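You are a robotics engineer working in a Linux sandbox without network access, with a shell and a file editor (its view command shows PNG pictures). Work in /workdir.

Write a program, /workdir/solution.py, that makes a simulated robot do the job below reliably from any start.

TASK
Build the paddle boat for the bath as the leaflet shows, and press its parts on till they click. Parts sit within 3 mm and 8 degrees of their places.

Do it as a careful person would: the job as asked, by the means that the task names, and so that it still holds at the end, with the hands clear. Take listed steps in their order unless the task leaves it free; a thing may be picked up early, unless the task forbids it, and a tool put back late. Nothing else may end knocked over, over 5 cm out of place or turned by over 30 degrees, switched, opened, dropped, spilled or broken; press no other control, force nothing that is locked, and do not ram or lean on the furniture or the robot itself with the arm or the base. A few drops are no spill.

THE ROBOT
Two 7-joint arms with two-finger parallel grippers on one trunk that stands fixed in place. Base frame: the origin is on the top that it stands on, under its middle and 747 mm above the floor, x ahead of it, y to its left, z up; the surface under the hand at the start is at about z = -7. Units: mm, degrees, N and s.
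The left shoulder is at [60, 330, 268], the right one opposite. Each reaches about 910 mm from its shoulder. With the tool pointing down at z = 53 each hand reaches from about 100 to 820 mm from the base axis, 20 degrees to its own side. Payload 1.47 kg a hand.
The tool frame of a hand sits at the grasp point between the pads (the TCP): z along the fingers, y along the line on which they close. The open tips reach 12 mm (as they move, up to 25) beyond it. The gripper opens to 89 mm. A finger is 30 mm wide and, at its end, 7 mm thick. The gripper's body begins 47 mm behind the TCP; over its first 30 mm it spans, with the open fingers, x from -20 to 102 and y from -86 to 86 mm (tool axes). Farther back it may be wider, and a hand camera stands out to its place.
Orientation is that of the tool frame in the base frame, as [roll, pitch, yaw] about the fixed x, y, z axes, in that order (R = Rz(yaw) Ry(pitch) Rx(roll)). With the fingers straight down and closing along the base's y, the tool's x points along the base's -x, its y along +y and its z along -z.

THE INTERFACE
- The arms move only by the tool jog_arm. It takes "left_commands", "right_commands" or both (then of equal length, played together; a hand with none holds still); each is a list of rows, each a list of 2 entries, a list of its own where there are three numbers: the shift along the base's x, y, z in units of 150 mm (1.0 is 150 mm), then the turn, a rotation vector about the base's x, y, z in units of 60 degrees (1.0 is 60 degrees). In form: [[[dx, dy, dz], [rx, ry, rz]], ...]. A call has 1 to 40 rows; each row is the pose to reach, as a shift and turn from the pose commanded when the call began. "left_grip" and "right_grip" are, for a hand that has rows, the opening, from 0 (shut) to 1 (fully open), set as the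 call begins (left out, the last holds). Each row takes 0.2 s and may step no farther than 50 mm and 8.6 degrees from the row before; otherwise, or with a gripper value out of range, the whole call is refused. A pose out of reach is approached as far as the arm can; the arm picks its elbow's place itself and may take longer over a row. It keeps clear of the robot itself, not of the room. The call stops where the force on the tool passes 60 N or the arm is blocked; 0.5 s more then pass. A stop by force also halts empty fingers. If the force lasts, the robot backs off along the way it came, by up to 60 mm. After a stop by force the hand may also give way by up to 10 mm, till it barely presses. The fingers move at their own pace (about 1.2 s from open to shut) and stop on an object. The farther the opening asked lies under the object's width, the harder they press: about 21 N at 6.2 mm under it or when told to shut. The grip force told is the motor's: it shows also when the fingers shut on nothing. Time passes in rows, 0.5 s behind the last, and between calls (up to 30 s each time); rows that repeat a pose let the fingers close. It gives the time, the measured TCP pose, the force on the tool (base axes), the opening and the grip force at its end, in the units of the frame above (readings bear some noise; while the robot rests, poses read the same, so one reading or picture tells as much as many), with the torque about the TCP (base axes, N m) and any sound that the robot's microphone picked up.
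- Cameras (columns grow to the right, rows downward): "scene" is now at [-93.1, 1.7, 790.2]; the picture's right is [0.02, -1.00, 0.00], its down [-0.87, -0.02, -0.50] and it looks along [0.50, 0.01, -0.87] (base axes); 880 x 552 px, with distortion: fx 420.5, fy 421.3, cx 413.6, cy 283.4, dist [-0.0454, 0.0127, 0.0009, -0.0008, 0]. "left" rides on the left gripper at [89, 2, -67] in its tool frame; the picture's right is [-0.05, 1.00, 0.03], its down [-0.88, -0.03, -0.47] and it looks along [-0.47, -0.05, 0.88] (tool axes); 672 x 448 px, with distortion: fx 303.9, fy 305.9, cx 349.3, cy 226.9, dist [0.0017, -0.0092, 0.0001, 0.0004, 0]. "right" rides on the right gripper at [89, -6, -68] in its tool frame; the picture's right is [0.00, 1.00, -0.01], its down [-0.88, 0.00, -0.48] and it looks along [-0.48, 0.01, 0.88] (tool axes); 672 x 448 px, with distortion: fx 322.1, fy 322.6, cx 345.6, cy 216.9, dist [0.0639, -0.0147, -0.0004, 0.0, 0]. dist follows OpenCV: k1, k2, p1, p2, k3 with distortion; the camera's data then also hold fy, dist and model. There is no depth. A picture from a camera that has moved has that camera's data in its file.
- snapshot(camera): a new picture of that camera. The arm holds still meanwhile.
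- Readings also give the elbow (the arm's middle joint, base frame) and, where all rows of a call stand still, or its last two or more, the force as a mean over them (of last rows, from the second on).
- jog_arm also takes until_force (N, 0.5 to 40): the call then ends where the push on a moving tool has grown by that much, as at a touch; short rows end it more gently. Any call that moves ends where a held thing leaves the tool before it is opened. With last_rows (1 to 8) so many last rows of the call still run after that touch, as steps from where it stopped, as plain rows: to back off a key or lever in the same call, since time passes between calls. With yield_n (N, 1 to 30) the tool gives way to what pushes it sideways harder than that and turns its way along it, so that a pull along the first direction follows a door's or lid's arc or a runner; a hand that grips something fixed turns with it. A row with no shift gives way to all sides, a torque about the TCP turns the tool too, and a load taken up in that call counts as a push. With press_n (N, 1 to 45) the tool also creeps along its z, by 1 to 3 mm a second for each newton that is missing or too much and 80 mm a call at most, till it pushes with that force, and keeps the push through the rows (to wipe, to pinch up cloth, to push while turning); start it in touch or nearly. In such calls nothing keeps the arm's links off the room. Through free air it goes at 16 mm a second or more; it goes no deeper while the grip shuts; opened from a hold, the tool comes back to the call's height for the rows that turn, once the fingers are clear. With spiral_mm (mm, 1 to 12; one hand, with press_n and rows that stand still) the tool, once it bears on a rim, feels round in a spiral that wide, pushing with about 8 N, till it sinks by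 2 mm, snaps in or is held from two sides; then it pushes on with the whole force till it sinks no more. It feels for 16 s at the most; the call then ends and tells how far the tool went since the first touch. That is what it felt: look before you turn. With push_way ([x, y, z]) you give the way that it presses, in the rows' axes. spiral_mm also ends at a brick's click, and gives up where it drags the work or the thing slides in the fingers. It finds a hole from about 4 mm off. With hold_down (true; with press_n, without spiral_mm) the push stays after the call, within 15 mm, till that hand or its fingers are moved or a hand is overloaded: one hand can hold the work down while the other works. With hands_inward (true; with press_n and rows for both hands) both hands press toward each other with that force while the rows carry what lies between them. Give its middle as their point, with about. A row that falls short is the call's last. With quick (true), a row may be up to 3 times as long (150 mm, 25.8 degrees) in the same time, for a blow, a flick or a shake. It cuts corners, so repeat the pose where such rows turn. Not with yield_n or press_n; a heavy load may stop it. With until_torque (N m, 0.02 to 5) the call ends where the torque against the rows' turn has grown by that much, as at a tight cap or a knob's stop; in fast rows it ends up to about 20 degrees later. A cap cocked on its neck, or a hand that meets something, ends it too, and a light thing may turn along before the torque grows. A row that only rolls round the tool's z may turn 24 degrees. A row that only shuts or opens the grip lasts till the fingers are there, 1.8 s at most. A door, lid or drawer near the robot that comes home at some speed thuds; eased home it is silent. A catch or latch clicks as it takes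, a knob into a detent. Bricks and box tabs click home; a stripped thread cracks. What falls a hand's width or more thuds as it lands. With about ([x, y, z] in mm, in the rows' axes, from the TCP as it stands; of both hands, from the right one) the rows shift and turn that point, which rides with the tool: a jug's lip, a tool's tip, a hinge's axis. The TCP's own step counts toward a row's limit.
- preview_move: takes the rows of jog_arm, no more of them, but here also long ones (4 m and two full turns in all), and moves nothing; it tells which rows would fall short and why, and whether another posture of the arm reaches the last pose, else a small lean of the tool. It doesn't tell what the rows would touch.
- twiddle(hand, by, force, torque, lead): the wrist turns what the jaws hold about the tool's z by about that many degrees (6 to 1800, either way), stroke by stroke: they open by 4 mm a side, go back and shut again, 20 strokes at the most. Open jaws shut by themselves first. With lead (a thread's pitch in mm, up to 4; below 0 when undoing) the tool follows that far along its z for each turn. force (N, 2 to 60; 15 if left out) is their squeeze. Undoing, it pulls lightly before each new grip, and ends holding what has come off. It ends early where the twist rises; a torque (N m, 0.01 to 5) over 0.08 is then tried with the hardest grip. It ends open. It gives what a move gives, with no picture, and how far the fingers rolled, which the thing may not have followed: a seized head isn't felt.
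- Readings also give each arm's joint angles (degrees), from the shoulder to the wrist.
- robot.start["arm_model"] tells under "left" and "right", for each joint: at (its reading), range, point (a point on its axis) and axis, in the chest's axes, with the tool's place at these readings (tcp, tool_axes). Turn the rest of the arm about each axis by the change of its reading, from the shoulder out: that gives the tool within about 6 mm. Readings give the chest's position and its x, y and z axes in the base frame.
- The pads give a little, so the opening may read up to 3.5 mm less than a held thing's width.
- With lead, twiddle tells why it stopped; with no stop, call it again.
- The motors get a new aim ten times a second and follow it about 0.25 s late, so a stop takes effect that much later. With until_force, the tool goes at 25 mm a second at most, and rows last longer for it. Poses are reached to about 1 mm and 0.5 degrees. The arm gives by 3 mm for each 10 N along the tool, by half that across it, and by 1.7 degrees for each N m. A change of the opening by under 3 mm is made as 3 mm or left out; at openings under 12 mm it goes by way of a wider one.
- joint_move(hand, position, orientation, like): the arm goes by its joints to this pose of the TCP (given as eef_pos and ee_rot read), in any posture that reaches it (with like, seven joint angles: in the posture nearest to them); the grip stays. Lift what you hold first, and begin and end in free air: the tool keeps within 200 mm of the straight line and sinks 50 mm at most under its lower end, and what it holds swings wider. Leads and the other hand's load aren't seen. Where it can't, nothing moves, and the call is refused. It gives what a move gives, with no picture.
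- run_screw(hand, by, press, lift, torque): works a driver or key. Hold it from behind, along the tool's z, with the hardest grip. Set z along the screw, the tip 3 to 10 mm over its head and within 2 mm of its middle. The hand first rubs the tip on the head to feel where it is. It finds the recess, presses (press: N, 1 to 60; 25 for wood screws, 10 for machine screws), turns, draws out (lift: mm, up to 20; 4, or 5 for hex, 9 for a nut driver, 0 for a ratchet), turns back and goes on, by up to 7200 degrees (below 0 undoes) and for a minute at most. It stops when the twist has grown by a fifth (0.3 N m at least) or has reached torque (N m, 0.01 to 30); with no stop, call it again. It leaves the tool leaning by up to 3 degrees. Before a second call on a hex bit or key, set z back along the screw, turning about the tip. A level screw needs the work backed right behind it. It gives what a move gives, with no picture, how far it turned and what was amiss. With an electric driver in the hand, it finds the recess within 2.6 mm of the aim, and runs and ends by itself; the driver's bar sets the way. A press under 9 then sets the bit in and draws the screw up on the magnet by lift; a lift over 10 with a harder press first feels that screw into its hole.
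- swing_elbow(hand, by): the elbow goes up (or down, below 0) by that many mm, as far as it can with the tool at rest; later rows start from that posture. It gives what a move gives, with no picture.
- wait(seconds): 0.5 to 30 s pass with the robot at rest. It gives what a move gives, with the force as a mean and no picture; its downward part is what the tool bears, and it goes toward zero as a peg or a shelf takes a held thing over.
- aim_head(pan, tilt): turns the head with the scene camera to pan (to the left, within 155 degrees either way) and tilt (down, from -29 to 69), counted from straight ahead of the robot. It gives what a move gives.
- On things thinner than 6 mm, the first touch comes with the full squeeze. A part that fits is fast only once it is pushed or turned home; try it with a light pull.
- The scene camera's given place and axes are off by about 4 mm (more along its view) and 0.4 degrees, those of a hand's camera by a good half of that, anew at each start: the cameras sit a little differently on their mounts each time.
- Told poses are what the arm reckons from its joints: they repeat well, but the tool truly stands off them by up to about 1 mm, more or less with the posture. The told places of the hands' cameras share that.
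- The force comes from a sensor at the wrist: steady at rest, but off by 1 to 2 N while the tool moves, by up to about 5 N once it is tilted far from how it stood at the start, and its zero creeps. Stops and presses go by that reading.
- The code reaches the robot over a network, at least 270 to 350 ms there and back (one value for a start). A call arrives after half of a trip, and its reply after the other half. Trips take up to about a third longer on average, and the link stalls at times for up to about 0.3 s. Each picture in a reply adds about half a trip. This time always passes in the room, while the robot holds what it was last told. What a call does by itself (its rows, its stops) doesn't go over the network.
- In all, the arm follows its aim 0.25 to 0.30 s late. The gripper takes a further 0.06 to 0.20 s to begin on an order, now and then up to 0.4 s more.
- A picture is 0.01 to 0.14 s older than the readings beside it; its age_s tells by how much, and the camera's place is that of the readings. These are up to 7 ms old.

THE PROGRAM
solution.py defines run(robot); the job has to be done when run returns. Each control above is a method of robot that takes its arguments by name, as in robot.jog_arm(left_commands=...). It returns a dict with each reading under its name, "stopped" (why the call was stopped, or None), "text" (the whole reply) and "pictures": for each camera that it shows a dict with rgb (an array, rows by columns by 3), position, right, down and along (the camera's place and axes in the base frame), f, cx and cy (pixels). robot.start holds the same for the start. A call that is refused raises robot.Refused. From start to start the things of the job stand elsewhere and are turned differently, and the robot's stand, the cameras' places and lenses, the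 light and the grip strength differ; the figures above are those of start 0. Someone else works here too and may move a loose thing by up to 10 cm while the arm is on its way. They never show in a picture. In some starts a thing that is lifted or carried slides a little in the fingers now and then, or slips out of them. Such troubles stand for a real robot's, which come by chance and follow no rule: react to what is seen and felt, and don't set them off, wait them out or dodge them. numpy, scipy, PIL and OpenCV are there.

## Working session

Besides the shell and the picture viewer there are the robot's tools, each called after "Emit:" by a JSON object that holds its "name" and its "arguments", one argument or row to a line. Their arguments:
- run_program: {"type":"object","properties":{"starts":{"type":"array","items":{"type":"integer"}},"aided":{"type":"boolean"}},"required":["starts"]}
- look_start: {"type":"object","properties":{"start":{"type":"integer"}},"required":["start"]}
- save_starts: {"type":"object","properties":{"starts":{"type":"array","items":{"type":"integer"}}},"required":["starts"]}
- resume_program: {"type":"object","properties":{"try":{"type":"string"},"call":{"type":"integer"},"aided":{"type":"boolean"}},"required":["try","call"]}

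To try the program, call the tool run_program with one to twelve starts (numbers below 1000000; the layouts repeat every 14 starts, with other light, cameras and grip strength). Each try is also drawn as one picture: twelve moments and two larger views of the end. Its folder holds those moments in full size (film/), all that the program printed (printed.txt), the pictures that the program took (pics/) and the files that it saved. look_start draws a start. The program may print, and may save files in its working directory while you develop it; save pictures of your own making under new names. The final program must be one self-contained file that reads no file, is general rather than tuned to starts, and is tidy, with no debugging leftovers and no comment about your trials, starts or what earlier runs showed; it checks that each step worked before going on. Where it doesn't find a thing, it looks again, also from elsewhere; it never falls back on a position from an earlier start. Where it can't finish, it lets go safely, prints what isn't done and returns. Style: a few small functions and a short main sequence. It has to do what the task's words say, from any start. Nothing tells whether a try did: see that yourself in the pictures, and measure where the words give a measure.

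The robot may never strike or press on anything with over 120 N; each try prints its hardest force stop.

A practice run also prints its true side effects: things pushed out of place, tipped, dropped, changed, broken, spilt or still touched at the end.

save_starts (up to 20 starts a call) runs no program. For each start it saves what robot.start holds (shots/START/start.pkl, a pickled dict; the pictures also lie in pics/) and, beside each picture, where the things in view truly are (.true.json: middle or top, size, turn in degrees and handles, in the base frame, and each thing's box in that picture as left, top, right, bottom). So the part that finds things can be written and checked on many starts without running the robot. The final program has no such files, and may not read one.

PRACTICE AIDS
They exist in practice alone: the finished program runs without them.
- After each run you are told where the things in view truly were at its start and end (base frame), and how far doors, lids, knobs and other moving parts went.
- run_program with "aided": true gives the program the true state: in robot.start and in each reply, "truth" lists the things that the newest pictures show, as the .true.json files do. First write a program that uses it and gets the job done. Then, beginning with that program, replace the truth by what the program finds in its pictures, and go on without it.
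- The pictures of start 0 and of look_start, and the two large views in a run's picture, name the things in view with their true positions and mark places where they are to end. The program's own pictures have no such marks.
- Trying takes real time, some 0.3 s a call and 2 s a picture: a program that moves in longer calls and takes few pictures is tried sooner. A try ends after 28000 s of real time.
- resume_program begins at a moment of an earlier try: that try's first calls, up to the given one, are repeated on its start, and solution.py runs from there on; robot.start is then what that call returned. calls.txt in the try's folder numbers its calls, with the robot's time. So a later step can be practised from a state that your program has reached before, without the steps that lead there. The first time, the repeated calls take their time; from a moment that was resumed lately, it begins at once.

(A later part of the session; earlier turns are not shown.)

View /workdir/v/m0.png

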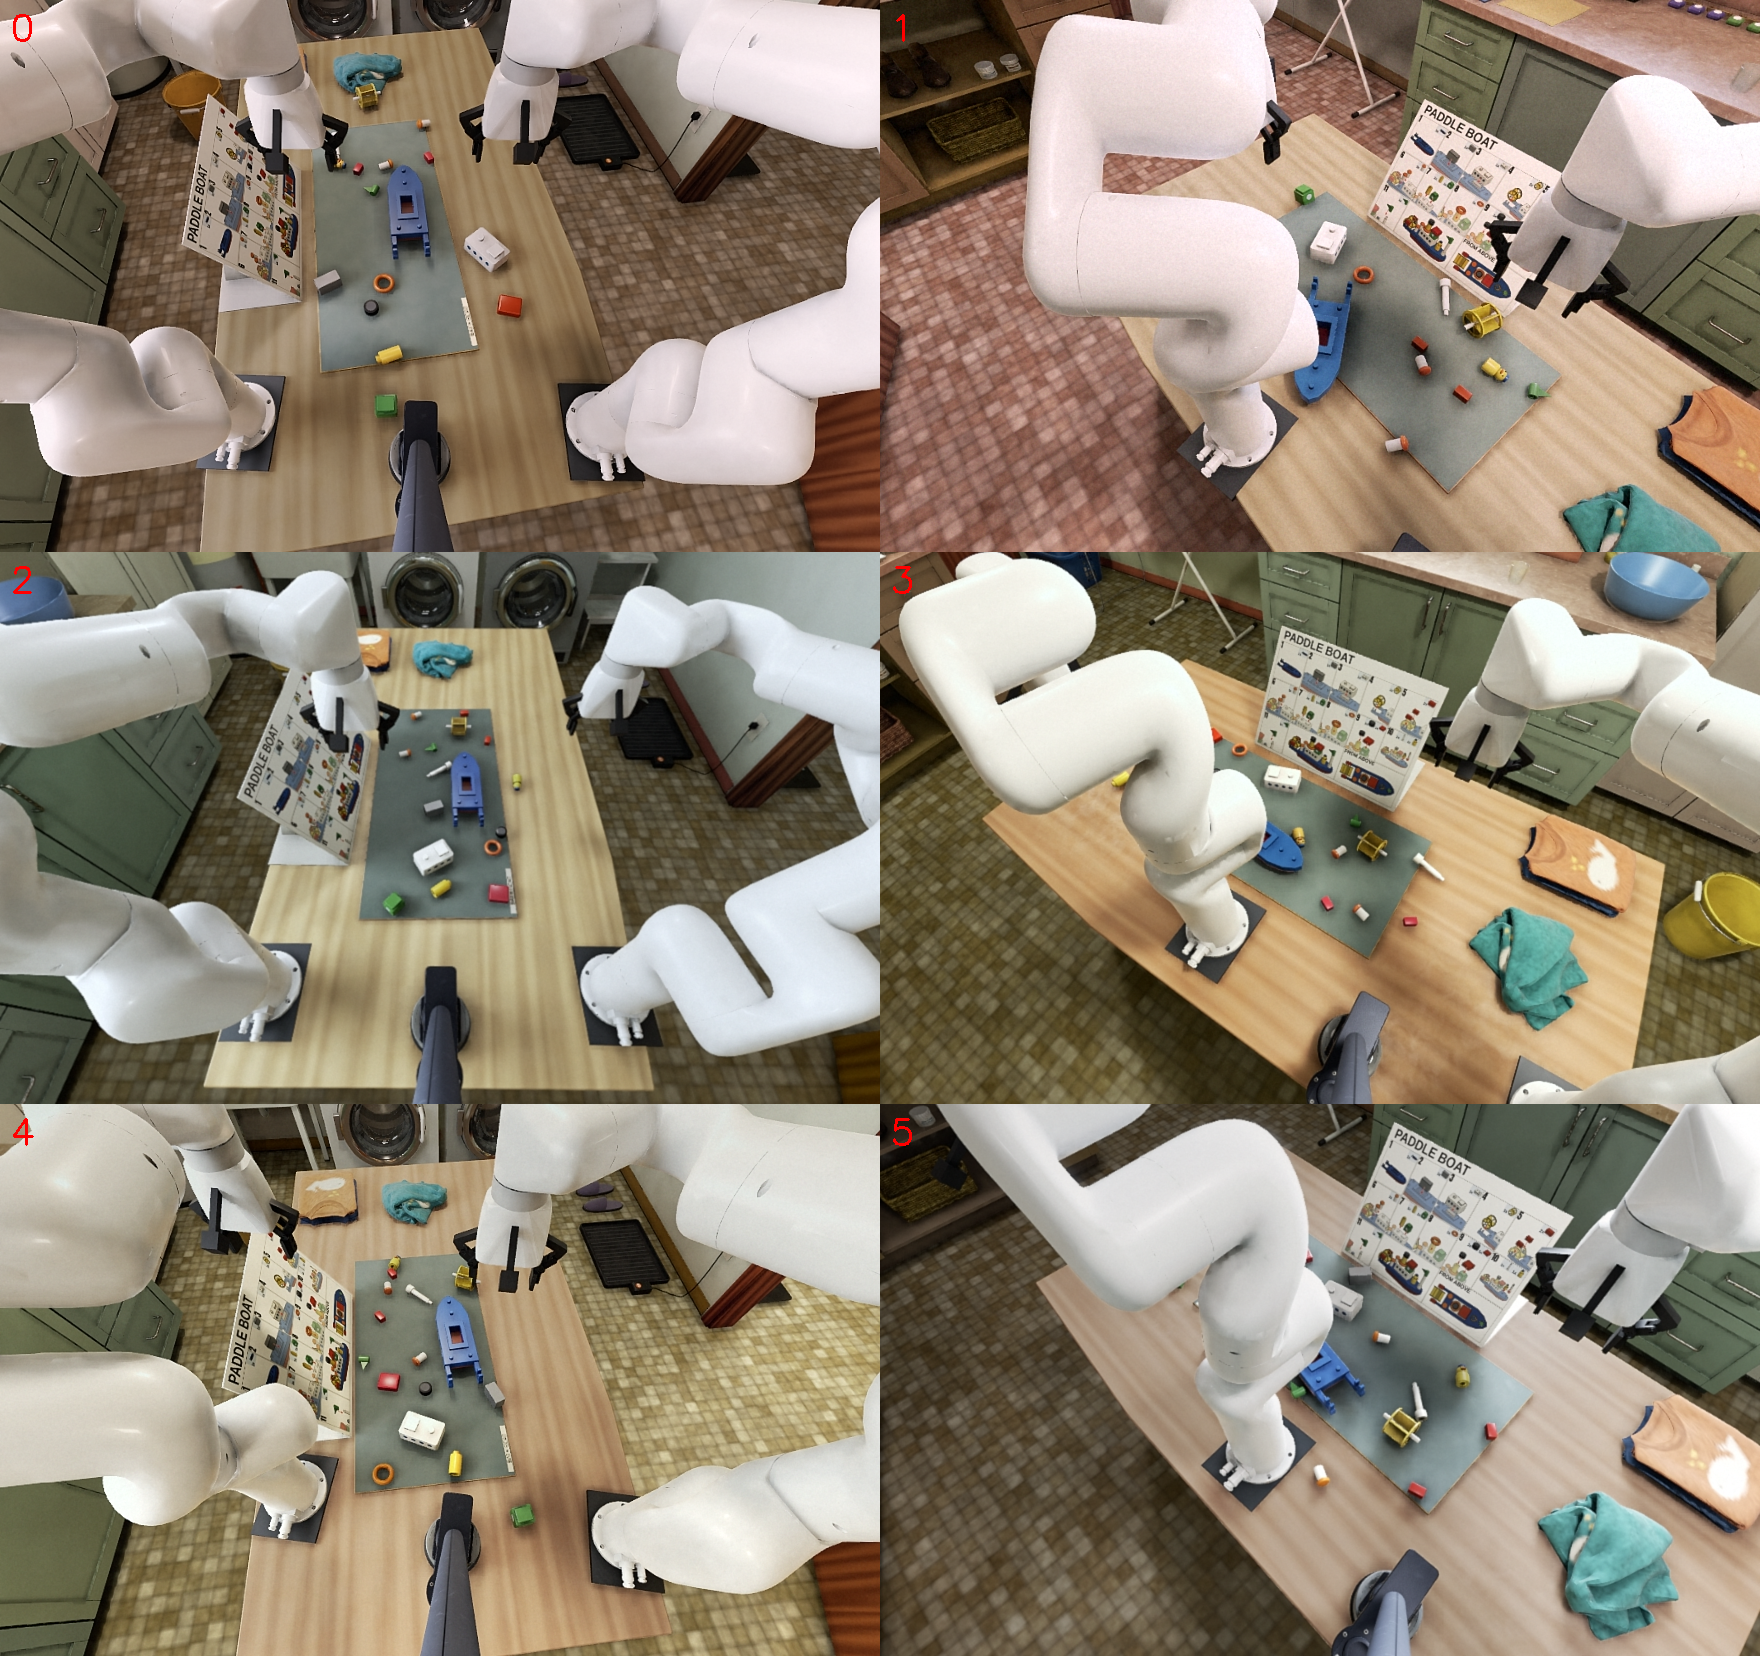

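View /workdir/v/m1.png

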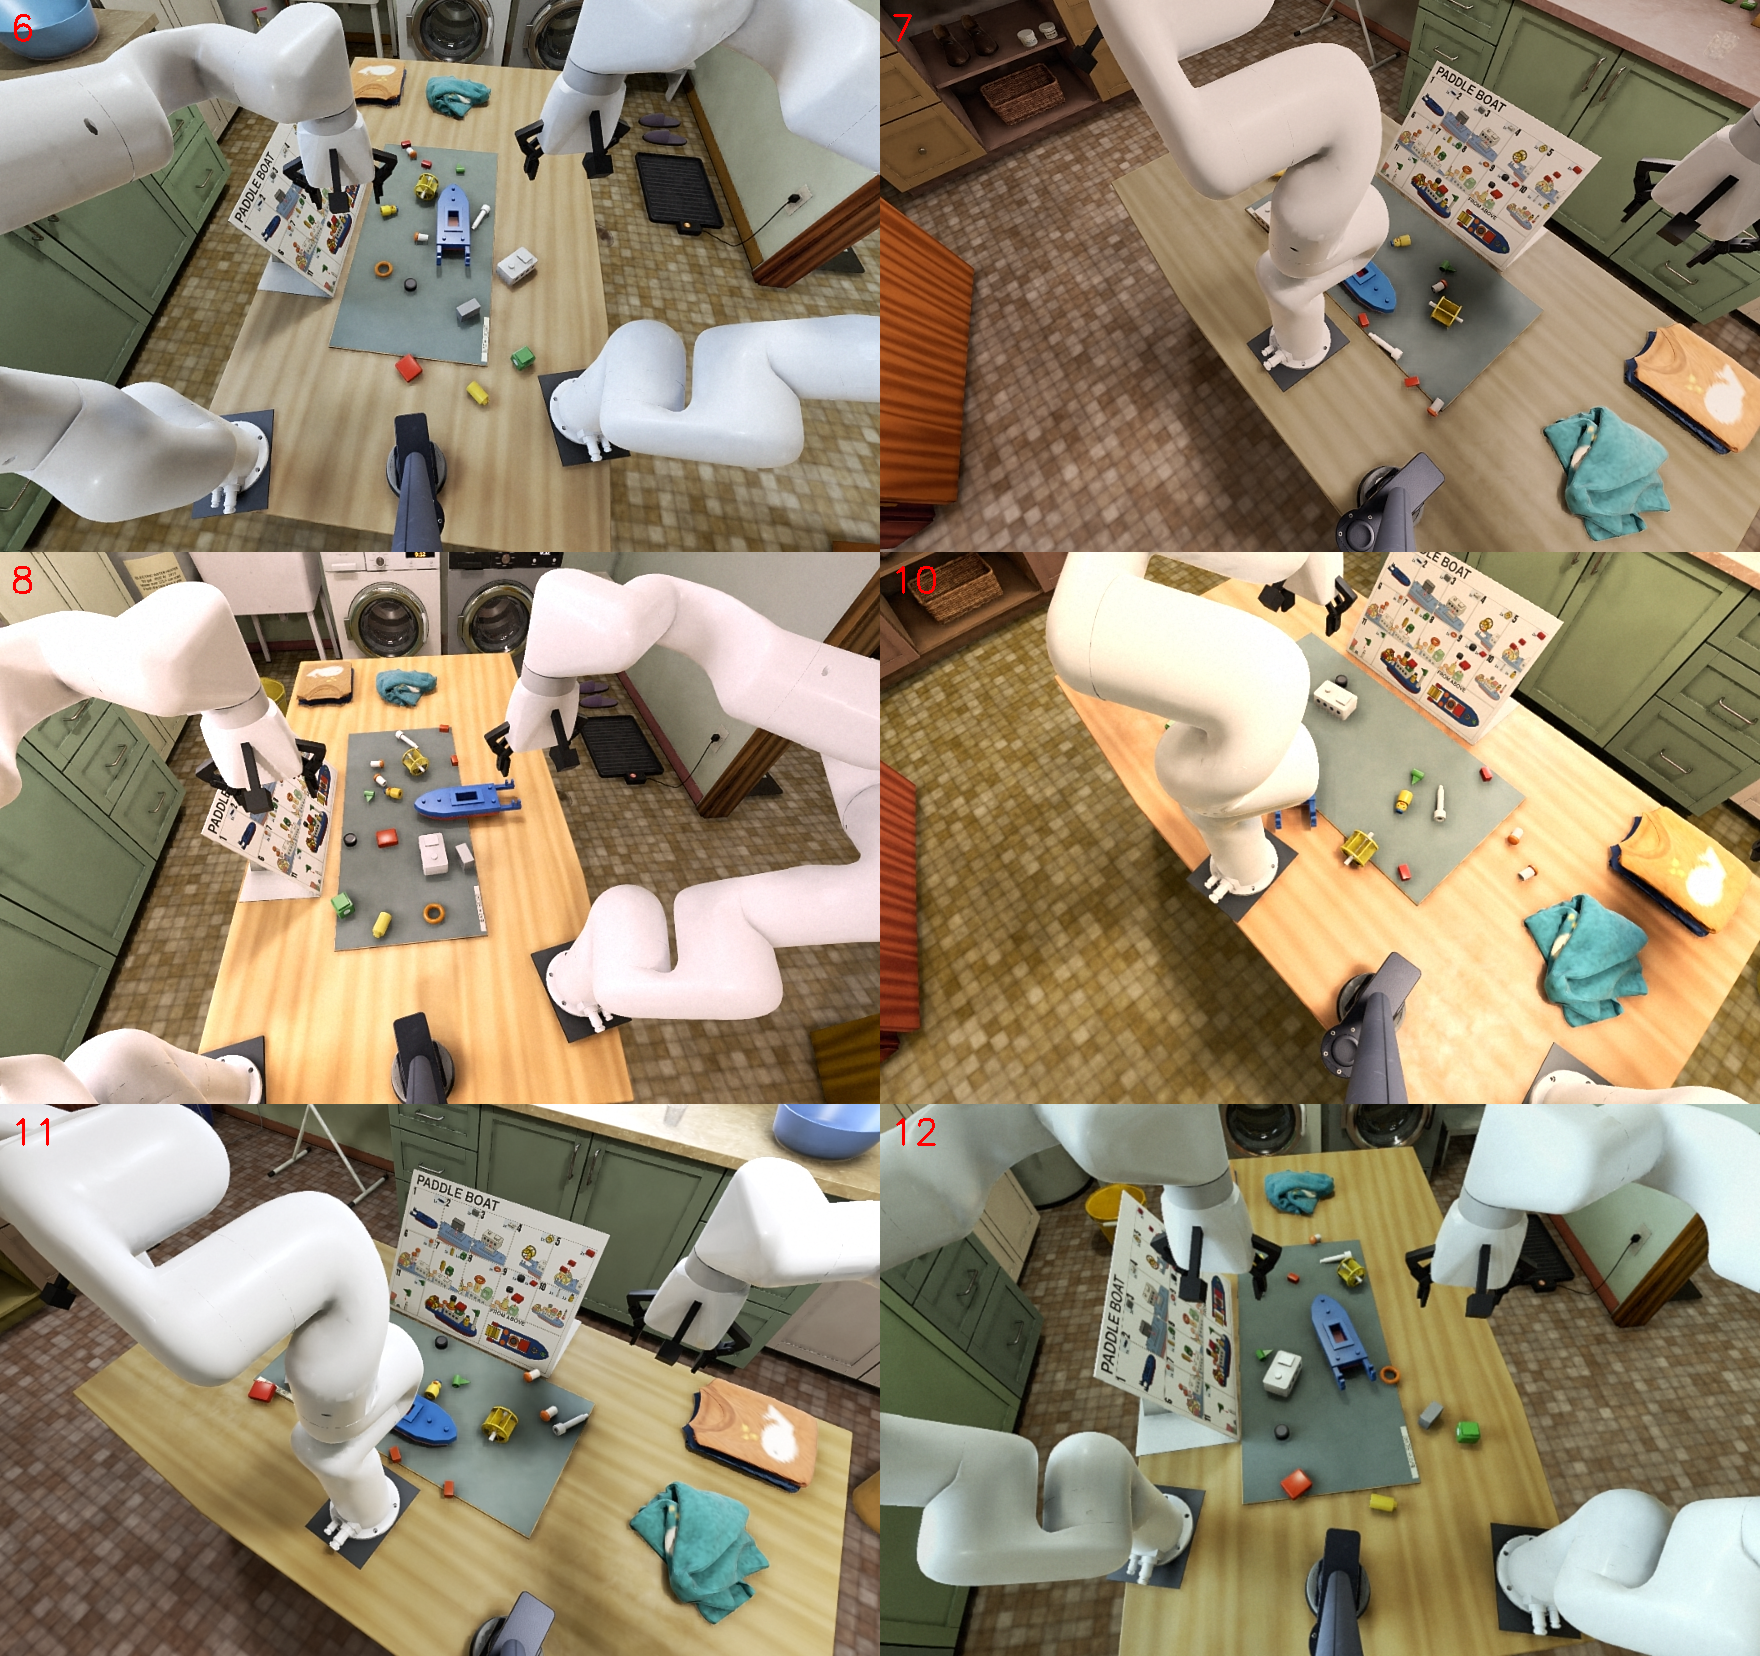

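View /workdir/v/m2.png

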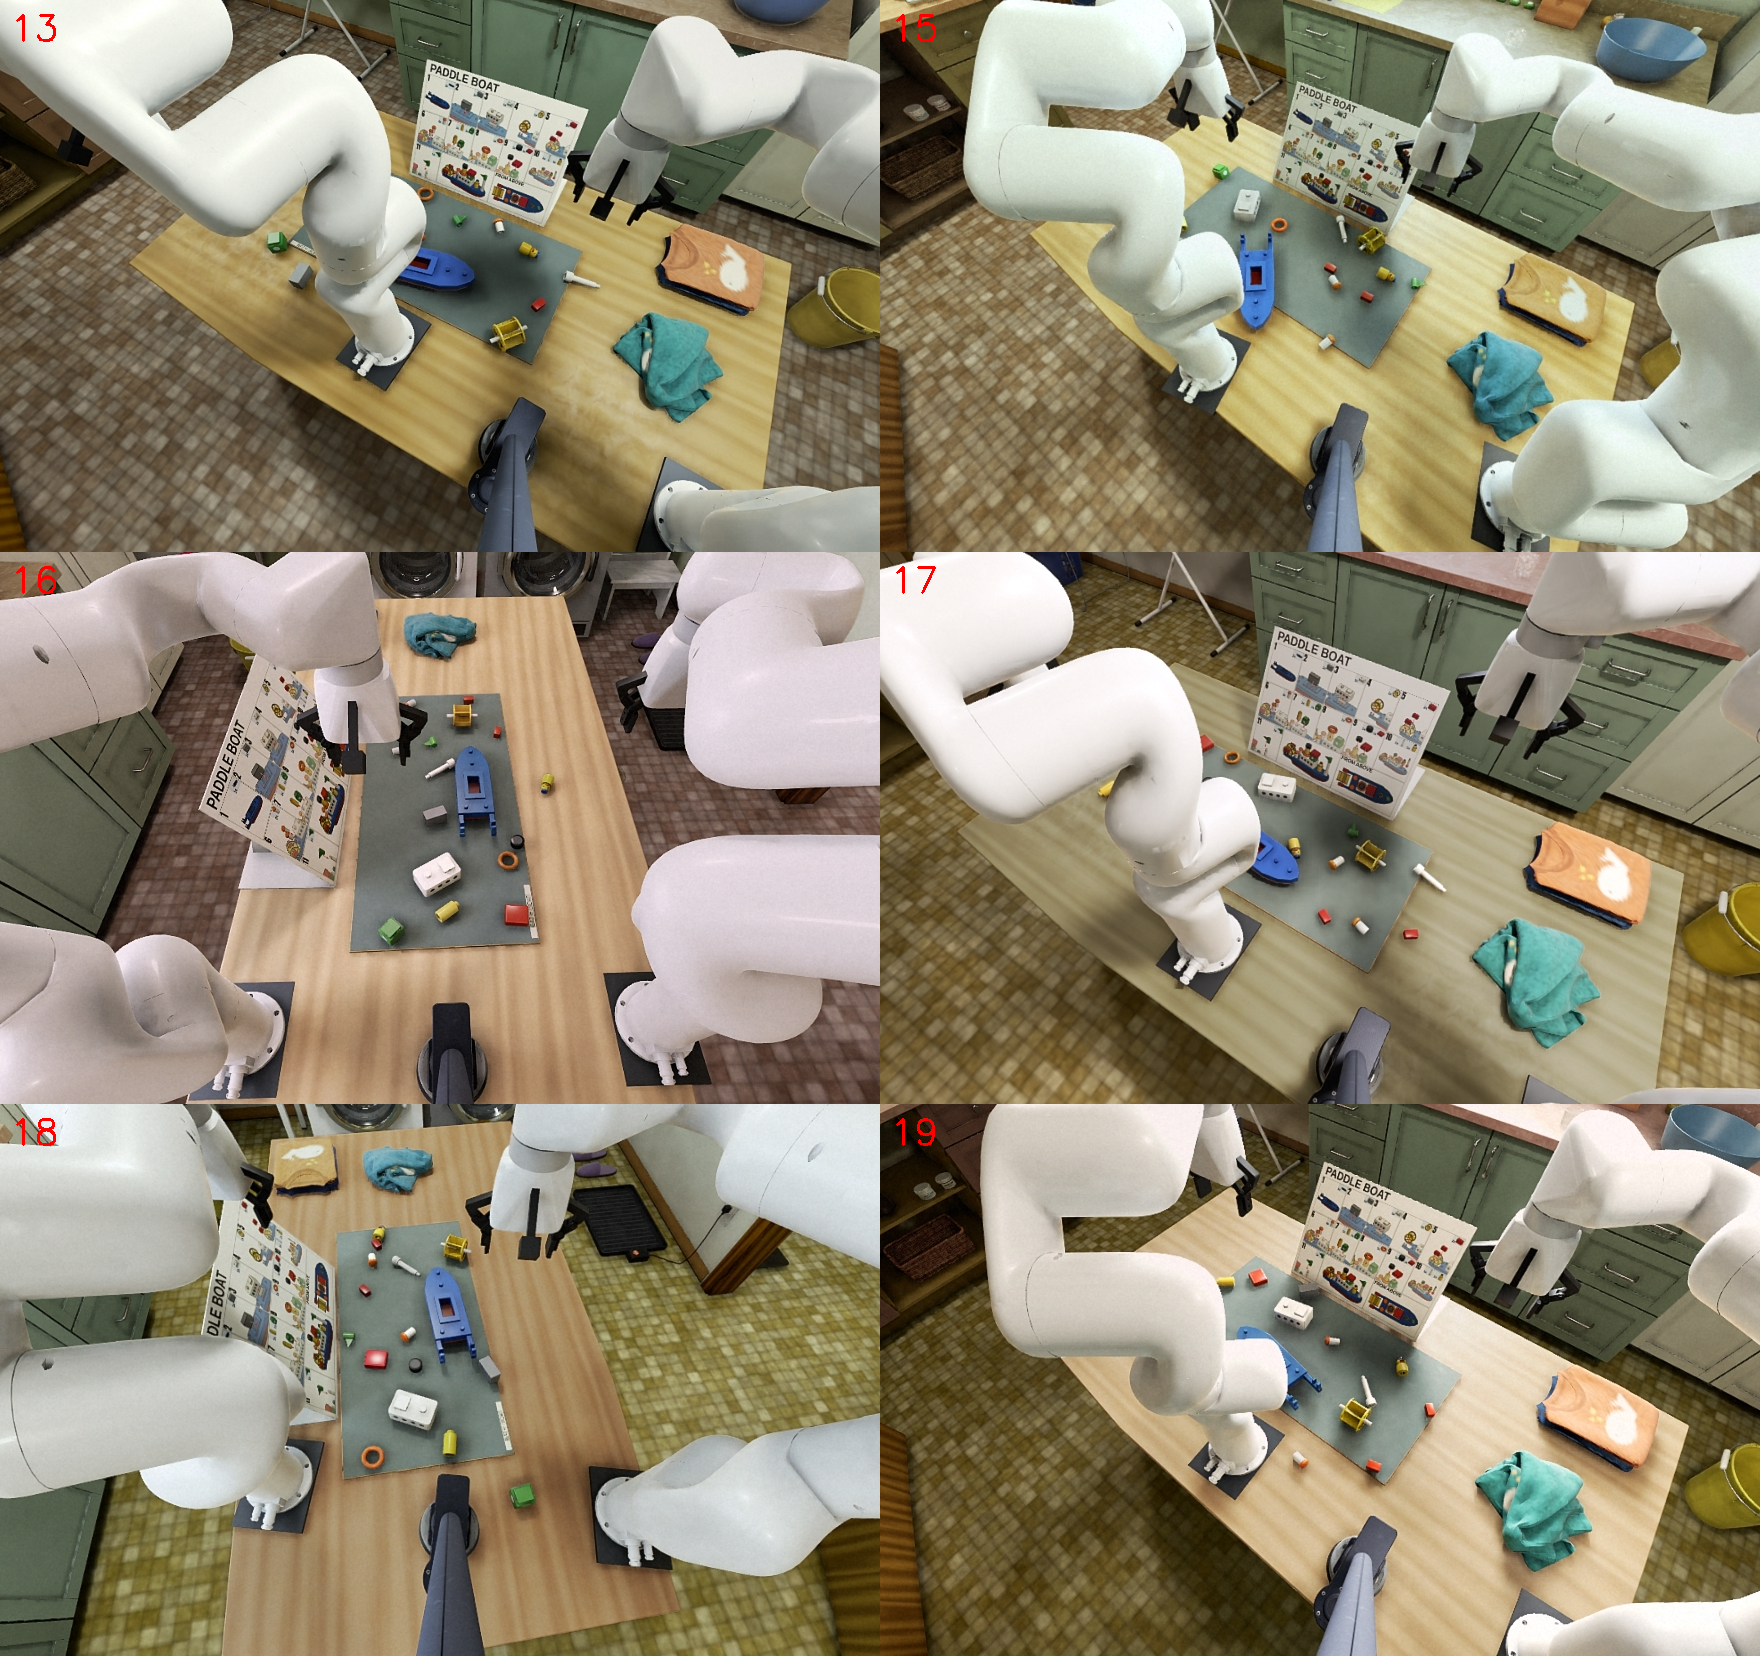

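```bash
cd /workdir; cat > truth.py <<'E'
import json,pickle,numpy as np,glob
def truth(i):
    out=[]
    for c in ('scene','left','right'):
        for t in json.load(open(f'shots/{i}/pics/000_{c}.true.json'))['things']:
            if not any(o['name']==t['name'] and o.get('centre')==t.get('centre') for o in out): out.append(t)
    return out
if __name__=='__main__':
  for i in [0,1,2,3,4,5,6,7,8,10,11,12,13,15,16]:
    d=pickle.load(open(f'shots/{i}/start.pkl','rb'))
    print('==',i,d['left_eef_pos'],d['left_ee_rot'],d['right_eef_pos'],d['right_ee_rot'],d['head pan, tilt'])
    T=sorted(truth(i),key=lambda t:t['name'])
    print('; '.join(f"{t['name'].replace('boat ','')} {[int(x) for x in t['centre']]} t{t.get('tilt')}" for t in T))
E
python3 truth.py
```

```text
== 0 [414.4, 205.8, 293.8] [179.9, -0.1, -180.0] [442.3, -134.9, 293.8] [180.0, 0.0, 180.0] [1.4, 60.3]
axle clip [682, 171, 8] t0; axle clip [727, -9, 8] t0; ballast block [341, 202, 16] t0; cabin [440, -142, 14] t0; flag [614, 135, 8] t90; hull [538, 41, 24] t0; mast [761, 237, 8] t95; deck vent [857, 8, 10] t79; deck vent [694, 100, 11] t83; duck captain [699, 227, 12] t98; life ring [348, 84, 6] t0; paddle wheel [956, 172, 23] t180; smokestack [184, 64, 12] t90; smokestack crown [288, 107, 8] t0; wheelhouse [87, 63, 10] t0; wheelhouse roof [304, -184, 1] t0
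== 1 [344.7, 519.2, 349.7] [180.0, -0.1, 179.9] [389.0, 45.0, 299.2] [-180.0, 0.1, 179.9] [37.7, 52.7]
axle clip [396, 168, 14] t0; axle clip [353, 55, 14] t0; ballast block [239, 519, 16] t0; cabin [499, 465, 27] t0; flag [440, -55, 14] t90; hull [283, 321, 31] t0; mast [528, 182, 15] t95; deck vent [357, 141, 17] t83; deck vent [202, 100, 14] t69; duck captain [430, 27, 19] t98; life ring [476, 353, 12] t0; paddle wheel [506, 96, 35] t0; smokestack [373, 608, 19] t90; smokestack crown [341, 462, 14] t0; wheelhouse [597, 613, 20] t12; wheelhouse roof [259, 593, 7] t0
== 2 [433.5, 160.9, 285.2] [180.0, 0.0, 180.0] [550.1, -330.3, 216.5] [-180.0, 0.1, 179.9] [1.0, 54.9]
axle clip [835, -64, 12] t0; axle clip [716, -128, 12] t0; ballast block [467, 23, 20] t0; cabin [330, 20, 24] t0; flag [685, 36, 12] t90; hull [530, -60, 27] t0; mast [600, 11, 13] t95; deck vent [661, 106, 15] t83; deck vent [820, 83, 15] t83; duck captain [561, -197, 10] t100; life ring [362, -120, 11] t0; paddle wheel [756, -44, 31] t0; smokestack [257, 0, 16] t90; smokestack crown [404, -142, 12] t0; wheelhouse [219, 101, 20] t0; wheelhouse roof [247, -124, 12] t0
== 3 [186.5, 710.0, 275.0] [180.0, 0.0, 179.9] [461.6, 32.2, 261.0] [180.0, 0.0, 180.0] [30.9, 56.7]
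axle clip [214, 161, 8] t0; axle clip [269, -3, 2] t0; ballast block [191, 428, 16] t0; cabin [446, 416, 20] t0; flag [434, 204, 9] t90; hull [271, 365, 23] t0; mast [402, 8, 6] t102; deck vent [334, 198, 11] t83; deck vent [231, 93, 11] t83; duck captain [319, 292, 12] t98; life ring [479, 574, 7] t0; paddle wheel [377, 138, 28] t0; smokestack [240, 776, 6] t90; smokestack crown [379, 574, 8] t0; wheelhouse [350, 689, 17] t0; wheelhouse roof [484, 668, 8] t0
== 4 [397.9, 383.4, 329.1] [179.9, -0.1, 179.9] [390.5, -33.7, 318.8] [180.0, 0.1, 179.9] [7.3, 61.0]
axle clip [680, 250, 7] t0; axle clip [525, 252, 7] t0; ballast block [328, -59, 15] t0; cabin [220, 93, 20] t0; flag [379, 262, 7] t90; hull [468, 46, 23] t0; mast [610, 160, 8] t95; deck vent [406, 129, 10] t83; deck vent [623, 251, 10] t83; duck captain [722, 248, 11] t98; life ring [117, 160, 5] t0; paddle wheel [670, 40, 28] t0; smokestack [158, 12, 11] t90; smokestack crown [329, 102, 7] t0; wheelhouse [70, -131, 9] t0; wheelhouse roof [336, 192, 6] t0
== 5 [68.6, 730.3, 348.0] [-180.0, 0.0, 180.0] [390.5, 29.9, 319.9] [-180.0, 0.0, 180.0] [40.9, 59.4]
axle clip [366, 30, 12] t0; axle clip [183, 70, 12] t0; ballast block [505, 452, 21] t0; cabin [419, 440, 25] t0; flag [196, 367, 13] t90; hull [263, 388, 28] t0; mast [331, 170, 13] t95; deck vent [95, 213, 9] t84; deck vent [402, 313, 15] t83; duck captain [434, 136, 17] t98; life ring [158, 560, 4] t0; paddle wheel [253, 158, 33] t0; smokestack [407, 662, 17] t90; smokestack crown [268, 572, 12] t0; wheelhouse [233, 771, 14] t0; wheelhouse roof [475, 602, 12] t0
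== 6 [386.5, 62.0, 306.7] [-180.0, 0.0, 180.0] [366.5, -282.1, 348.4] [180.0, 0.0, -179.9] [-7.5, 57.3]
axle clip [769, -117, 10] t0; axle clip [862, -69, 10] t0; ballast block [297, -147, 18] t0; cabin [400, -282, 16] t0; flag [745, -207, 11] t90; hull [536, -153, 26] t0; mast [555, -226, 11] t95; deck vent [512, -70, 13] t83; deck vent [820, -81, 13] t83; duck captain [609, -1, 14] t98; life ring [433, 27, 9] t0; paddle wheel [663, -104, 30] t0; smokestack [118, -136, 8] t90; smokestack crown [382, -31, 10] t0; wheelhouse [178, -240, 12] t0; wheelhouse roof [189, -6, 6] t7
== 7 [68.3, 730.3, 362.4] [180.0, 0.0, -179.9] [462.6, 21.3, 352.3] [-180.0, 0.0, -180.0] [51.7, 59.4]
axle clip [176, 124, 8] t21; axle clip [190, 281, 10] t0; ballast block [391, 516, 18] t0; cabin [196, 612, 22] t0; flag [428, 257, 10] t90; hull [251, 374, 25] t0; mast [186, 213, 11] t95; deck vent [175, 60, 9] t105; deck vent [374, 237, 13] t83; duck captain [391, 377, 14] t98; life ring [351, 450, 9] t0; paddle wheel [328, 183, 29] t0; smokestack [301, 747, 8] t90; smokestack crown [125, 478, 3] t0; wheelhouse [474, 682, 18] t0; wheelhouse roof [195, 791, 3] t0
== 8 [376.8, 108.5, 353.0] [180.0, 0.1, -180.0] [354.6, -297.2, 329.9] [180.0, 0.0, 180.0] [-16.9, 53.6]
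axle clip [722, -283, 8] t0; axle clip [869, -296, 8] t0; ballast block [394, -205, 17] t0; cabin [423, -137, 22] t0; flag [653, -22, 9] t90; hull [550, -261, 25] t0; mast [843, -174, 9] t95; deck vent [767, -68, 11] t83; deck vent [704, -63, 11] t83; duck captain [647, -86, 13] t98; life ring [281, -99, 7] t0; paddle wheel [725, -170, 30] t0; smokestack [283, 15, 13] t90; smokestack crown [527, 46, 8] t0; wheelhouse [352, 87, 17] t0; wheelhouse roof [508, -42, 8] t0
== 10 [405.7, 451.0, 271.1] [180.0, 0.0, -180.0] [433.7, -330.3, 271.4] [-179.9, 0.1, 179.9] [38.5, 63.7]
axle clip [514, 73, 12] t0; axle clip [227, 86, 12] t0; cabin [471, 429, 24] t0; flag [414, 181, 12] t90; hull [262, 379, 27] t0; mast [397, 112, 12] t95; deck vent [373, -95, 8] t84; deck vent [426, -42, 8] t84; duck captain [347, 168, 16] t98; folded pajama top [560, -319, 29] t0; life ring [506, 573, 10] t0; paddle wheel [208, 176, 28] t9; smokestack [537, 677, 9] t90; smokestack crown [531, 456, 12] t0; wheelhouse [199, 653, 13] t0; wheelhouse roof [298, 606, 11] t0
== 11 [68.7, 730.5, 282.7] [180.0, 0.0, -180.0] [462.8, 14.6, 264.4] [-179.9, -0.1, 179.9] [34.3, 55.2]
axle clip [166, 343, 14] t0; axle clip [167, 219, 14] t0; ballast block [182, 616, 22] t0; cabin [345, 596, 27] t0; flag [384, 333, 14] t90; hull [247, 390, 30] t0; mast [425, 93, 15] t95; deck vent [417, 142, 17] t83; deck vent [482, 217, 16] t83; duck captain [333, 370, 18] t98; life ring [157, 441, 12] t0; paddle wheel [327, 207, 34] t0; smokestack [360, 727, 18] t90; smokestack crown [450, 433, 14] t0; wheelhouse [282, 705, 23] t0; wheelhouse roof [124, 670, 11] t10
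== 12 [335.7, 201.5, 348.3] [180.0, 0.0, -180.0] [368.8, -131.9, 326.7] [-180.0, 0.1, 180.0] [6.3, 57.3]
axle clip [699, 182, 12] t0; axle clip [798, 254, 12] t0; ballast block [342, -157, 13] t0; cabin [406, 159, 25] t0; flag [459, 208, 12] t90; hull [509, 50, 28] t0; mast [784, 83, 12] t95; deck vent [856, 146, 12] t70; deck vent [658, 254, 15] t83; duck captain [744, 288, 16] t98; life ring [434, -72, 10] t0; paddle wheel [716, 37, 32] t0; smokestack [152, -70, 10] t90; smokestack crown [271, 140, 12] t0; wheelhouse [313, -231, 14] t0; wheelhouse roof [168, 94, 11] t0
== 13 [68.9, 730.6, 312.9] [-180.0, 0.0, 179.9] [388.5, 46.8, 282.1] [180.0, 0.0, -179.9] [30.6, 60.9]
axle clip [136, 399, 0] t0; axle clip [299, 80, 7] t0; ballast block [82, 588, 9] t0; cabin [210, 567, 21] t0; flag [418, 353, 8] t90; hull [238, 361, 24] t0; mast [409, 18, 5] t101; deck vent [324, 417, 10] t83; deck vent [446, 259, 10] t83; duck captain [417, 160, 12] t98; life ring [441, 480, 5] t0; paddle wheel [195, 103, 29] t0; smokestack [395, 625, 12] t90; smokestack crown [158, 452, 7] t0; wheelhouse [123, 707, 10] t0; wheelhouse roof [320, 689, 7] t0
== 15 [447.0, 477.6, 311.3] [-180.0, 0.0, -180.0] [525.8, 10.9, 259.8] [180.0, 0.0, 180.0] [22.9, 56.3]
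axle clip [396, 168, 14] t0; axle clip [353, 55, 14] t0; bath board [421, 290, 3] t0; cabin [499, 465, 27] t0; flag [440, -55, 14] t90; hull [283, 321, 31] t0; leaflet [695, 242, 126] t0; mast [528, 182, 15] t95; deck vent [359, 142, 17] t83; deck vent [206, 102, 14] t69; duck captain [430, 27, 19] t98; life ring [476, 353, 12] t0; paddle wheel [506, 96, 35] t0; smokestack [373, 608, 19] t90; smokestack crown [341, 462, 14] t0; wheelhouse [597, 612, 20] t13
== 16 [376.0, 109.2, 305.7] [180.0, 0.0, 180.0] [433.8, -329.7, 305.3] [179.9, 0.0, -180.0] [-1.3, 55.5]
axle clip [835, -64, 12] t0; axle clip [716, -128, 12] t0; ballast block [467, 23, 20] t0; cabin [330, 20, 24] t0; flag [685, 36, 12] t90; hull [530, -60, 27] t0; mast [600, 12, 13] t95; deck vent [661, 104, 15] t83; deck vent [818, 86, 15] t83; duck captain [554, -223, 10] t100; life ring [362, -120, 11] t0; paddle wheel [756, -44, 31] t0; smokestack [257, 0, 16] t90; smokestack crown [404, -142, 12] t0; wheelhouse [219, 101, 20] t0; wheelhouse roof [247, -124, 12] t0
```

Emit:
{"name": "look_start", "arguments": {
  "start": 15
}}

```text
t: 0.0
left_eef_pos: [447.0, 477.6, 311.3]
left_ee_rot: [-180.0, 0.0, -180.0]
left_wrist_force: [0.0, 0.0, 0.0]
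left_ft_torque: [0.0, 0.0, 0.0]
left_gripper_width: 88.8
left_grip_force: 0.1
left_joint angles: [-52.7, -14.5, 28.1, 116.5, 7.0, 76.5, 153.0]
left_elbow: [61.9, 292.1, 563.2]
right_eef_pos: [525.8, 10.9, 259.8]
right_ee_rot: [180.0, 0.0, 180.0]
right_wrist_force: [0.0, 0.0, 0.0]
right_ft_torque: [0.0, 0.0, 0.0]
right_gripper_width: 88.8
right_grip_force: 0.1
right_joint angles: [19.1, 21.4, 21.3, 85.4, -7.9, 74.7, -138.8]
right_elbow: [198.1, -262.1, 523.2]
chest position: [0.1, -0.2, 267.9]
chest axes: [[1.0, -0.0002, 0.0], [0.0002, 1.0, 0.0], [0.0, 0.0, 1.0]]
head pan, tilt: [22.9, 56.3]
pictures: runs/002_start15/pics/000_scene.png, runs/002_start15/pics/000_right.png, runs/002_start15/pics/000_left.png
```

```bash
cd /workdir; python3 -c "
from truth import *
for i in [0,1,2,3,4,5,6,7,8,10,11,12,13,15,16,17,18,19]:
    T=truth(i)
    print(i,[ (t['name'][:9],t['size']) for t in sorted(T,key=lambda t:t['name']) if t['name'] in('boat hull','boat cabin','boat mast','paddle wheel')])
    for t in T:
        if t['name'] in('leaflet','bath board') or 'pajama' in t['name'] or 'towel' in t['name'] or set(t)-{'name','centre','size','yaw','tilt','foot_top_z','box'}: print('    ',t)
"
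```

```text
0 [('boat cabi', [91.0, 56.0, 42.0]), ('boat hull', [266.0, 84.0, 49.0]), ('boat mast', [22.0, 22.0, 84.0]), ('paddle wh', [58.0, 82.0, 58.0])]
1 [('boat cabi', [91.0, 56.0, 43.0]), ('boat hull', [268.0, 85.0, 49.0]), ('boat mast', [22.0, 22.0, 85.0]), ('paddle wh', [59.0, 83.0, 59.0])]
2 [('boat cabi', [81.0, 50.0, 37.0]), ('boat hull', [236.0, 75.0, 43.0]), ('boat mast', [19.0, 19.0, 75.0]), ('paddle wh', [52.0, 73.0, 52.0])]
3 [('boat cabi', [84.0, 51.0, 39.0]), ('boat hull', [245.0, 78.0, 45.0]), ('boat mast', [20.0, 20.0, 78.0]), ('paddle wh', [54.0, 76.0, 54.0])]
4 [('boat cabi', [89.0, 55.0, 42.0]), ('boat hull', [262.0, 83.0, 48.0]), ('boat mast', [22.0, 22.0, 83.0]), ('paddle wh', [57.0, 81.0, 57.0])]
5 [('boat cabi', [88.0, 54.0, 41.0]), ('boat hull', [259.0, 82.0, 47.0]), ('boat mast', [21.0, 21.0, 82.0]), ('paddle wh', [57.0, 80.0, 57.0])]
6 [('boat cabi', [85.0, 52.0, 40.0]), ('boat hull', [249.0, 79.0, 45.0]), ('boat mast', [21.0, 21.0, 79.0]), ('paddle wh', [54.0, 77.0, 54.0])]
7 [('boat cabi', [83.0, 51.0, 39.0]), ('boat hull', [244.0, 77.0, 45.0]), ('boat mast', [20.0, 20.0, 77.0]), ('paddle wh', [53.0, 76.0, 53.0])]
8 [('boat cabi', [92.0, 57.0, 43.0]), ('boat hull', [270.0, 86.0, 49.0]), ('boat mast', [22.0, 22.0, 86.0]), ('paddle wh', [59.0, 84.0, 59.0])]
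10 [('boat cabi', [85.0, 52.0, 40.0]), ('boat hull', [250.0, 79.0, 46.0]), ('boat mast', [21.0, 21.0, 79.0]), ('paddle wh', [55.0, 77.0, 55.0])]
     {'name': 'folded pajama top', 'centre': [560.0, -319.0, 29.0], 'size': [189.0, 229.0, 21.0], 'yaw': -8.0, 'tilt': 0, 'foot_top_z': [18.0, 39.0], 'box': [736, 254, 872, 384]}
11 [('boat cabi', [88.0, 54.0, 41.0]), ('boat hull', [259.0, 82.0, 47.0]), ('boat mast', [21.0, 21.0, 82.0]), ('paddle wh', [57.0, 80.0, 57.0])]
12 [('boat cabi', [89.0, 55.0, 41.0]), ('boat hull', [260.0, 83.0, 48.0]), ('boat mast', [21.0, 21.0, 83.0]), ('paddle wh', [57.0, 81.0, 57.0])]
13 [('boat cabi', [93.0, 57.0, 43.0]), ('boat hull', [272.0, 86.0, 50.0]), ('boat mast', [22.0, 22.0, 86.0]), ('paddle wh', [59.0, 84.0, 59.0])]
15 [('boat cabi', [91.0, 56.0, 43.0]), ('boat hull', [268.0, 85.0, 49.0]), ('boat mast', [22.0, 22.0, 85.0]), ('paddle wh', [59.0, 83.0, 59.0])]
16 [('boat cabi', [81.0, 50.0, 37.0]), ('boat hull', [236.0, 75.0, 43.0]), ('boat mast', [19.0, 19.0, 75.0]), ('paddle wh', [52.0, 73.0, 52.0])]
17 [('boat cabi', [84.0, 51.0, 39.0]), ('boat hull', [245.0, 78.0, 45.0]), ('boat mast', [20.0, 20.0, 78.0]), ('paddle wh', [54.0, 76.0, 54.0])]
18 [('boat cabi', [89.0, 55.0, 42.0]), ('boat hull', [262.0, 83.0, 48.0]), ('boat mast', [22.0, 22.0, 83.0]), ('paddle wh', [57.0, 81.0, 57.0])]
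19 [('boat cabi', [88.0, 54.0, 41.0]), ('boat hull', [259.0, 82.0, 47.0]), ('boat mast', [21.0, 21.0, 82.0]), ('paddle wh', [57.0, 80.0, 57.0])]
     {'name': 'teal pajama top', 'centre': [298.0, -226.0, 20.0], 'corners': [[308.0, -337.0, 13.0], [393.0, -229.0, 15.0], [274.0, -118.0, 8.0], [178.0, -273.0, 3.0]], 'top_z': 63.0, 'own_corners': [[318.0, -277.0, 1.0], [293.0, -221.0, 0.0], [362.0, -198.0, -1.0], [180.0, -261.0, 0.0]], 'lies_open': 0.22, 'neck': [266.0, -178.0, 0.0], 'box': [595, 346, 714, 468]}
```

View /workdir/runs/002_start15/pics/000_left.png

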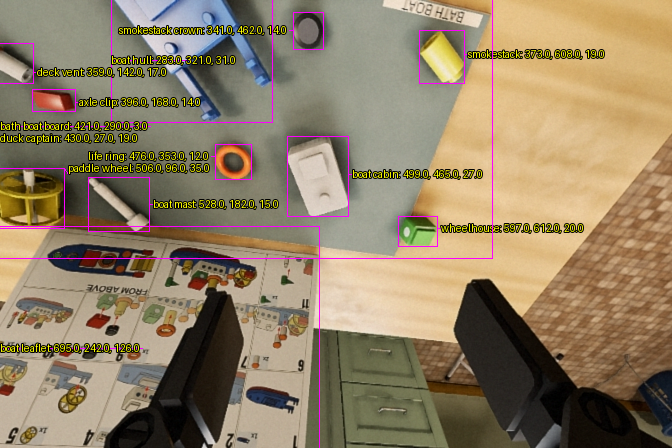

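```bash
cd /workdir; grep -l leaflet shots/*/pics/*.true.json; python3 -c "
import json,glob
for f in glob.glob('shots/15/pics/*.true.json'):
    d=json.load(open(f)); print(f,list(d))
    for t in d['things']:
        if t['name'].startswith(('leaf','bath')) or 'leaflet' in t['name'] or 'board' in t['name']: print(t)
"; ls runs runs/*
```

```text
shots/15/pics/000_left.true.json
shots/15/pics/000_right.true.json
shots/15/pics/000_scene.true.json
shots/15/pics/000_scene.true.json ['time_s', 'things']
{'name': 'boat leaflet', 'centre': [695.0, 242.0, 126.0], 'size': [401.0, 184.0, 253.0], 'yaw': -101.0, 'tilt': 0, 'foot_top_z': [-1.0, 252.0], 'box': [393, 81, 540, 237]}
{'name': 'bath boat board', 'centre': [421.0, 290.0, 3.0], 'size': [678.0, 329.0, 7.0], 'yaw': -102.0, 'tilt': 0, 'foot_top_z': [-1.0, 6.0], 'box': [298, 166, 552, 370]}
shots/15/pics/000_right.true.json ['time_s', 'things']
{'name': 'boat leaflet', 'centre': [695.0, 242.0, 126.0], 'size': [401.0, 184.0, 253.0], 'yaw': -101.0, 'tilt': 0, 'foot_top_z': [-1.0, 252.0], 'box': [362, 175, 712, 487]}
{'name': 'bath boat board', 'centre': [421.0, 290.0, 3.0], 'size': [678.0, 329.0, 7.0], 'yaw': -102.0, 'tilt': 0, 'foot_top_z': [-1.0, 6.0], 'box': [259, -10, 711, 203]}
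shots/15/pics/000_left.true.json ['time_s', 'things']
{'name': 'boat leaflet', 'centre': [695.0, 242.0, 126.0], 'size': [401.0, 184.0, 253.0], 'yaw': -101.0, 'tilt': 0, 'foot_top_z': [-1.0, 252.0], 'box': [-29, 226, 319, 466]}
{'name': 'bath boat board', 'centre': [421.0, 290.0, 3.0], 'size': [678.0, 329.0, 7.0], 'yaw': -102.0, 'tilt': 0, 'foot_top_z': [-1.0, 6.0], 'box': [-29, -4, 492, 258]}
runs:
002_start15

runs/002_start15:
pics
```

```bash
cd /workdir; mkdir -p dev; cat > dev/base0.py <<'E'
import numpy as np, cv2, pickle, json
from scipy.spatial.transform import Rotation as Rot
def unit(v): v=np.asarray(v,float); return v/np.linalg.norm(v)
class R0:
    def __init__(s,robot):
        s.r=robot; s.s=robot.start
        s.cam={}
        for h in('left','right'):
            if h in robot.start['pictures']: s.calib(h,robot.start)
    def calib(s,h,rep):
            c=rep['pictures'][h]; p,R=s.pose(h)
            s.cam[h]=(R.T@(c['position']-p),R.T@np.c_[c['right'],c['down'],c['along']])
    def pose(s,h):
        return np.array(s.s[h+'_eef_pos'],float),Rot.from_euler('xyz',s.s[h+'_ee_rot'],degrees=True).as_matrix()
    def rows(s,h,p,R,step=40,turn=8):
        p0,R0_=s.pose(h); d=np.asarray(p,float)-p0; w=np.degrees(Rot.from_matrix(R@R0_.T).as_rotvec())
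        n=int(max(1,np.ceil(np.linalg.norm(d)/step),np.ceil(np.linalg.norm(w)/turn)))
        return [[list(d*k/n/150),list(w*k/n/60)] for k in range(1,n+1)]
    def go(s,h,p,R=None,step=40,grip=None,**kw):
        if R is None: R=s.pose(h)[1]
        a={h+'_commands':s.rows(h,p,R,step)}
        if grip is not None: a[h+'_grip']=grip
        s.s=s.r.jog_arm(**a,**kw)
        q,Q=s.pose(h)
        print('go',h,np.round(p,1),'err',np.round(q-p,1),round(np.degrees(Rot.from_matrix(Q@R.T).magnitude()),1),s.s['stopped'],s.s[h+'_joint angles'],'t',s.s['t'],list(s.s['pictures']))
        return s.s
    def snap(s,h):
        s.s=s.r.snapshot(camera=h); return s.s
    def look_pose(s,h,target,d,dist,right):
        d=unit(d); r=unit(right-np.dot(right,d)*d); C=np.c_[r,np.cross(d,r),d]
        cp,cR=s.cam[h]; U,_,V=np.linalg.svd(C@cR.T); R=U@V
        return np.asarray(target)-d*dist-R@cp,R
def down(yaw): return Rot.from_euler('xyz',[180,0,180+yaw],degrees=True).as_matrix()
E
cat > dev/e1.py <<'E'
def run(robot):
    b=R0(robot)
    c=np.array([660.,249,126]); u=unit([0.19,0.98,0]); n=unit([0.98,-0.19,0]); up=unit(n*0.35+[0,0,0.94])
    d=unit(n*0.8+[0,0,-0.6])
    b.go('right',[450,-250,300])
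    print(b.s['text']); print(list(b.s))
    for v,dist,As in((0.0,330,[0]),(70,170,[130,40,-40,-130]),(-10,170,[-130,-40,40,130]),(-80,175,[130,0,-130])):
        for a in As:
            p,R=b.look_pose('left',c+a*u+(v+35)*up,d,dist,u)
            b.go('left',p,R); b.snap('left')
    print(b.s['text'])
    b.go('left',[400,300,250],down(0))
E
cat dev/base0.py dev/e1.py > solution.py
```

```text
(no output)
```

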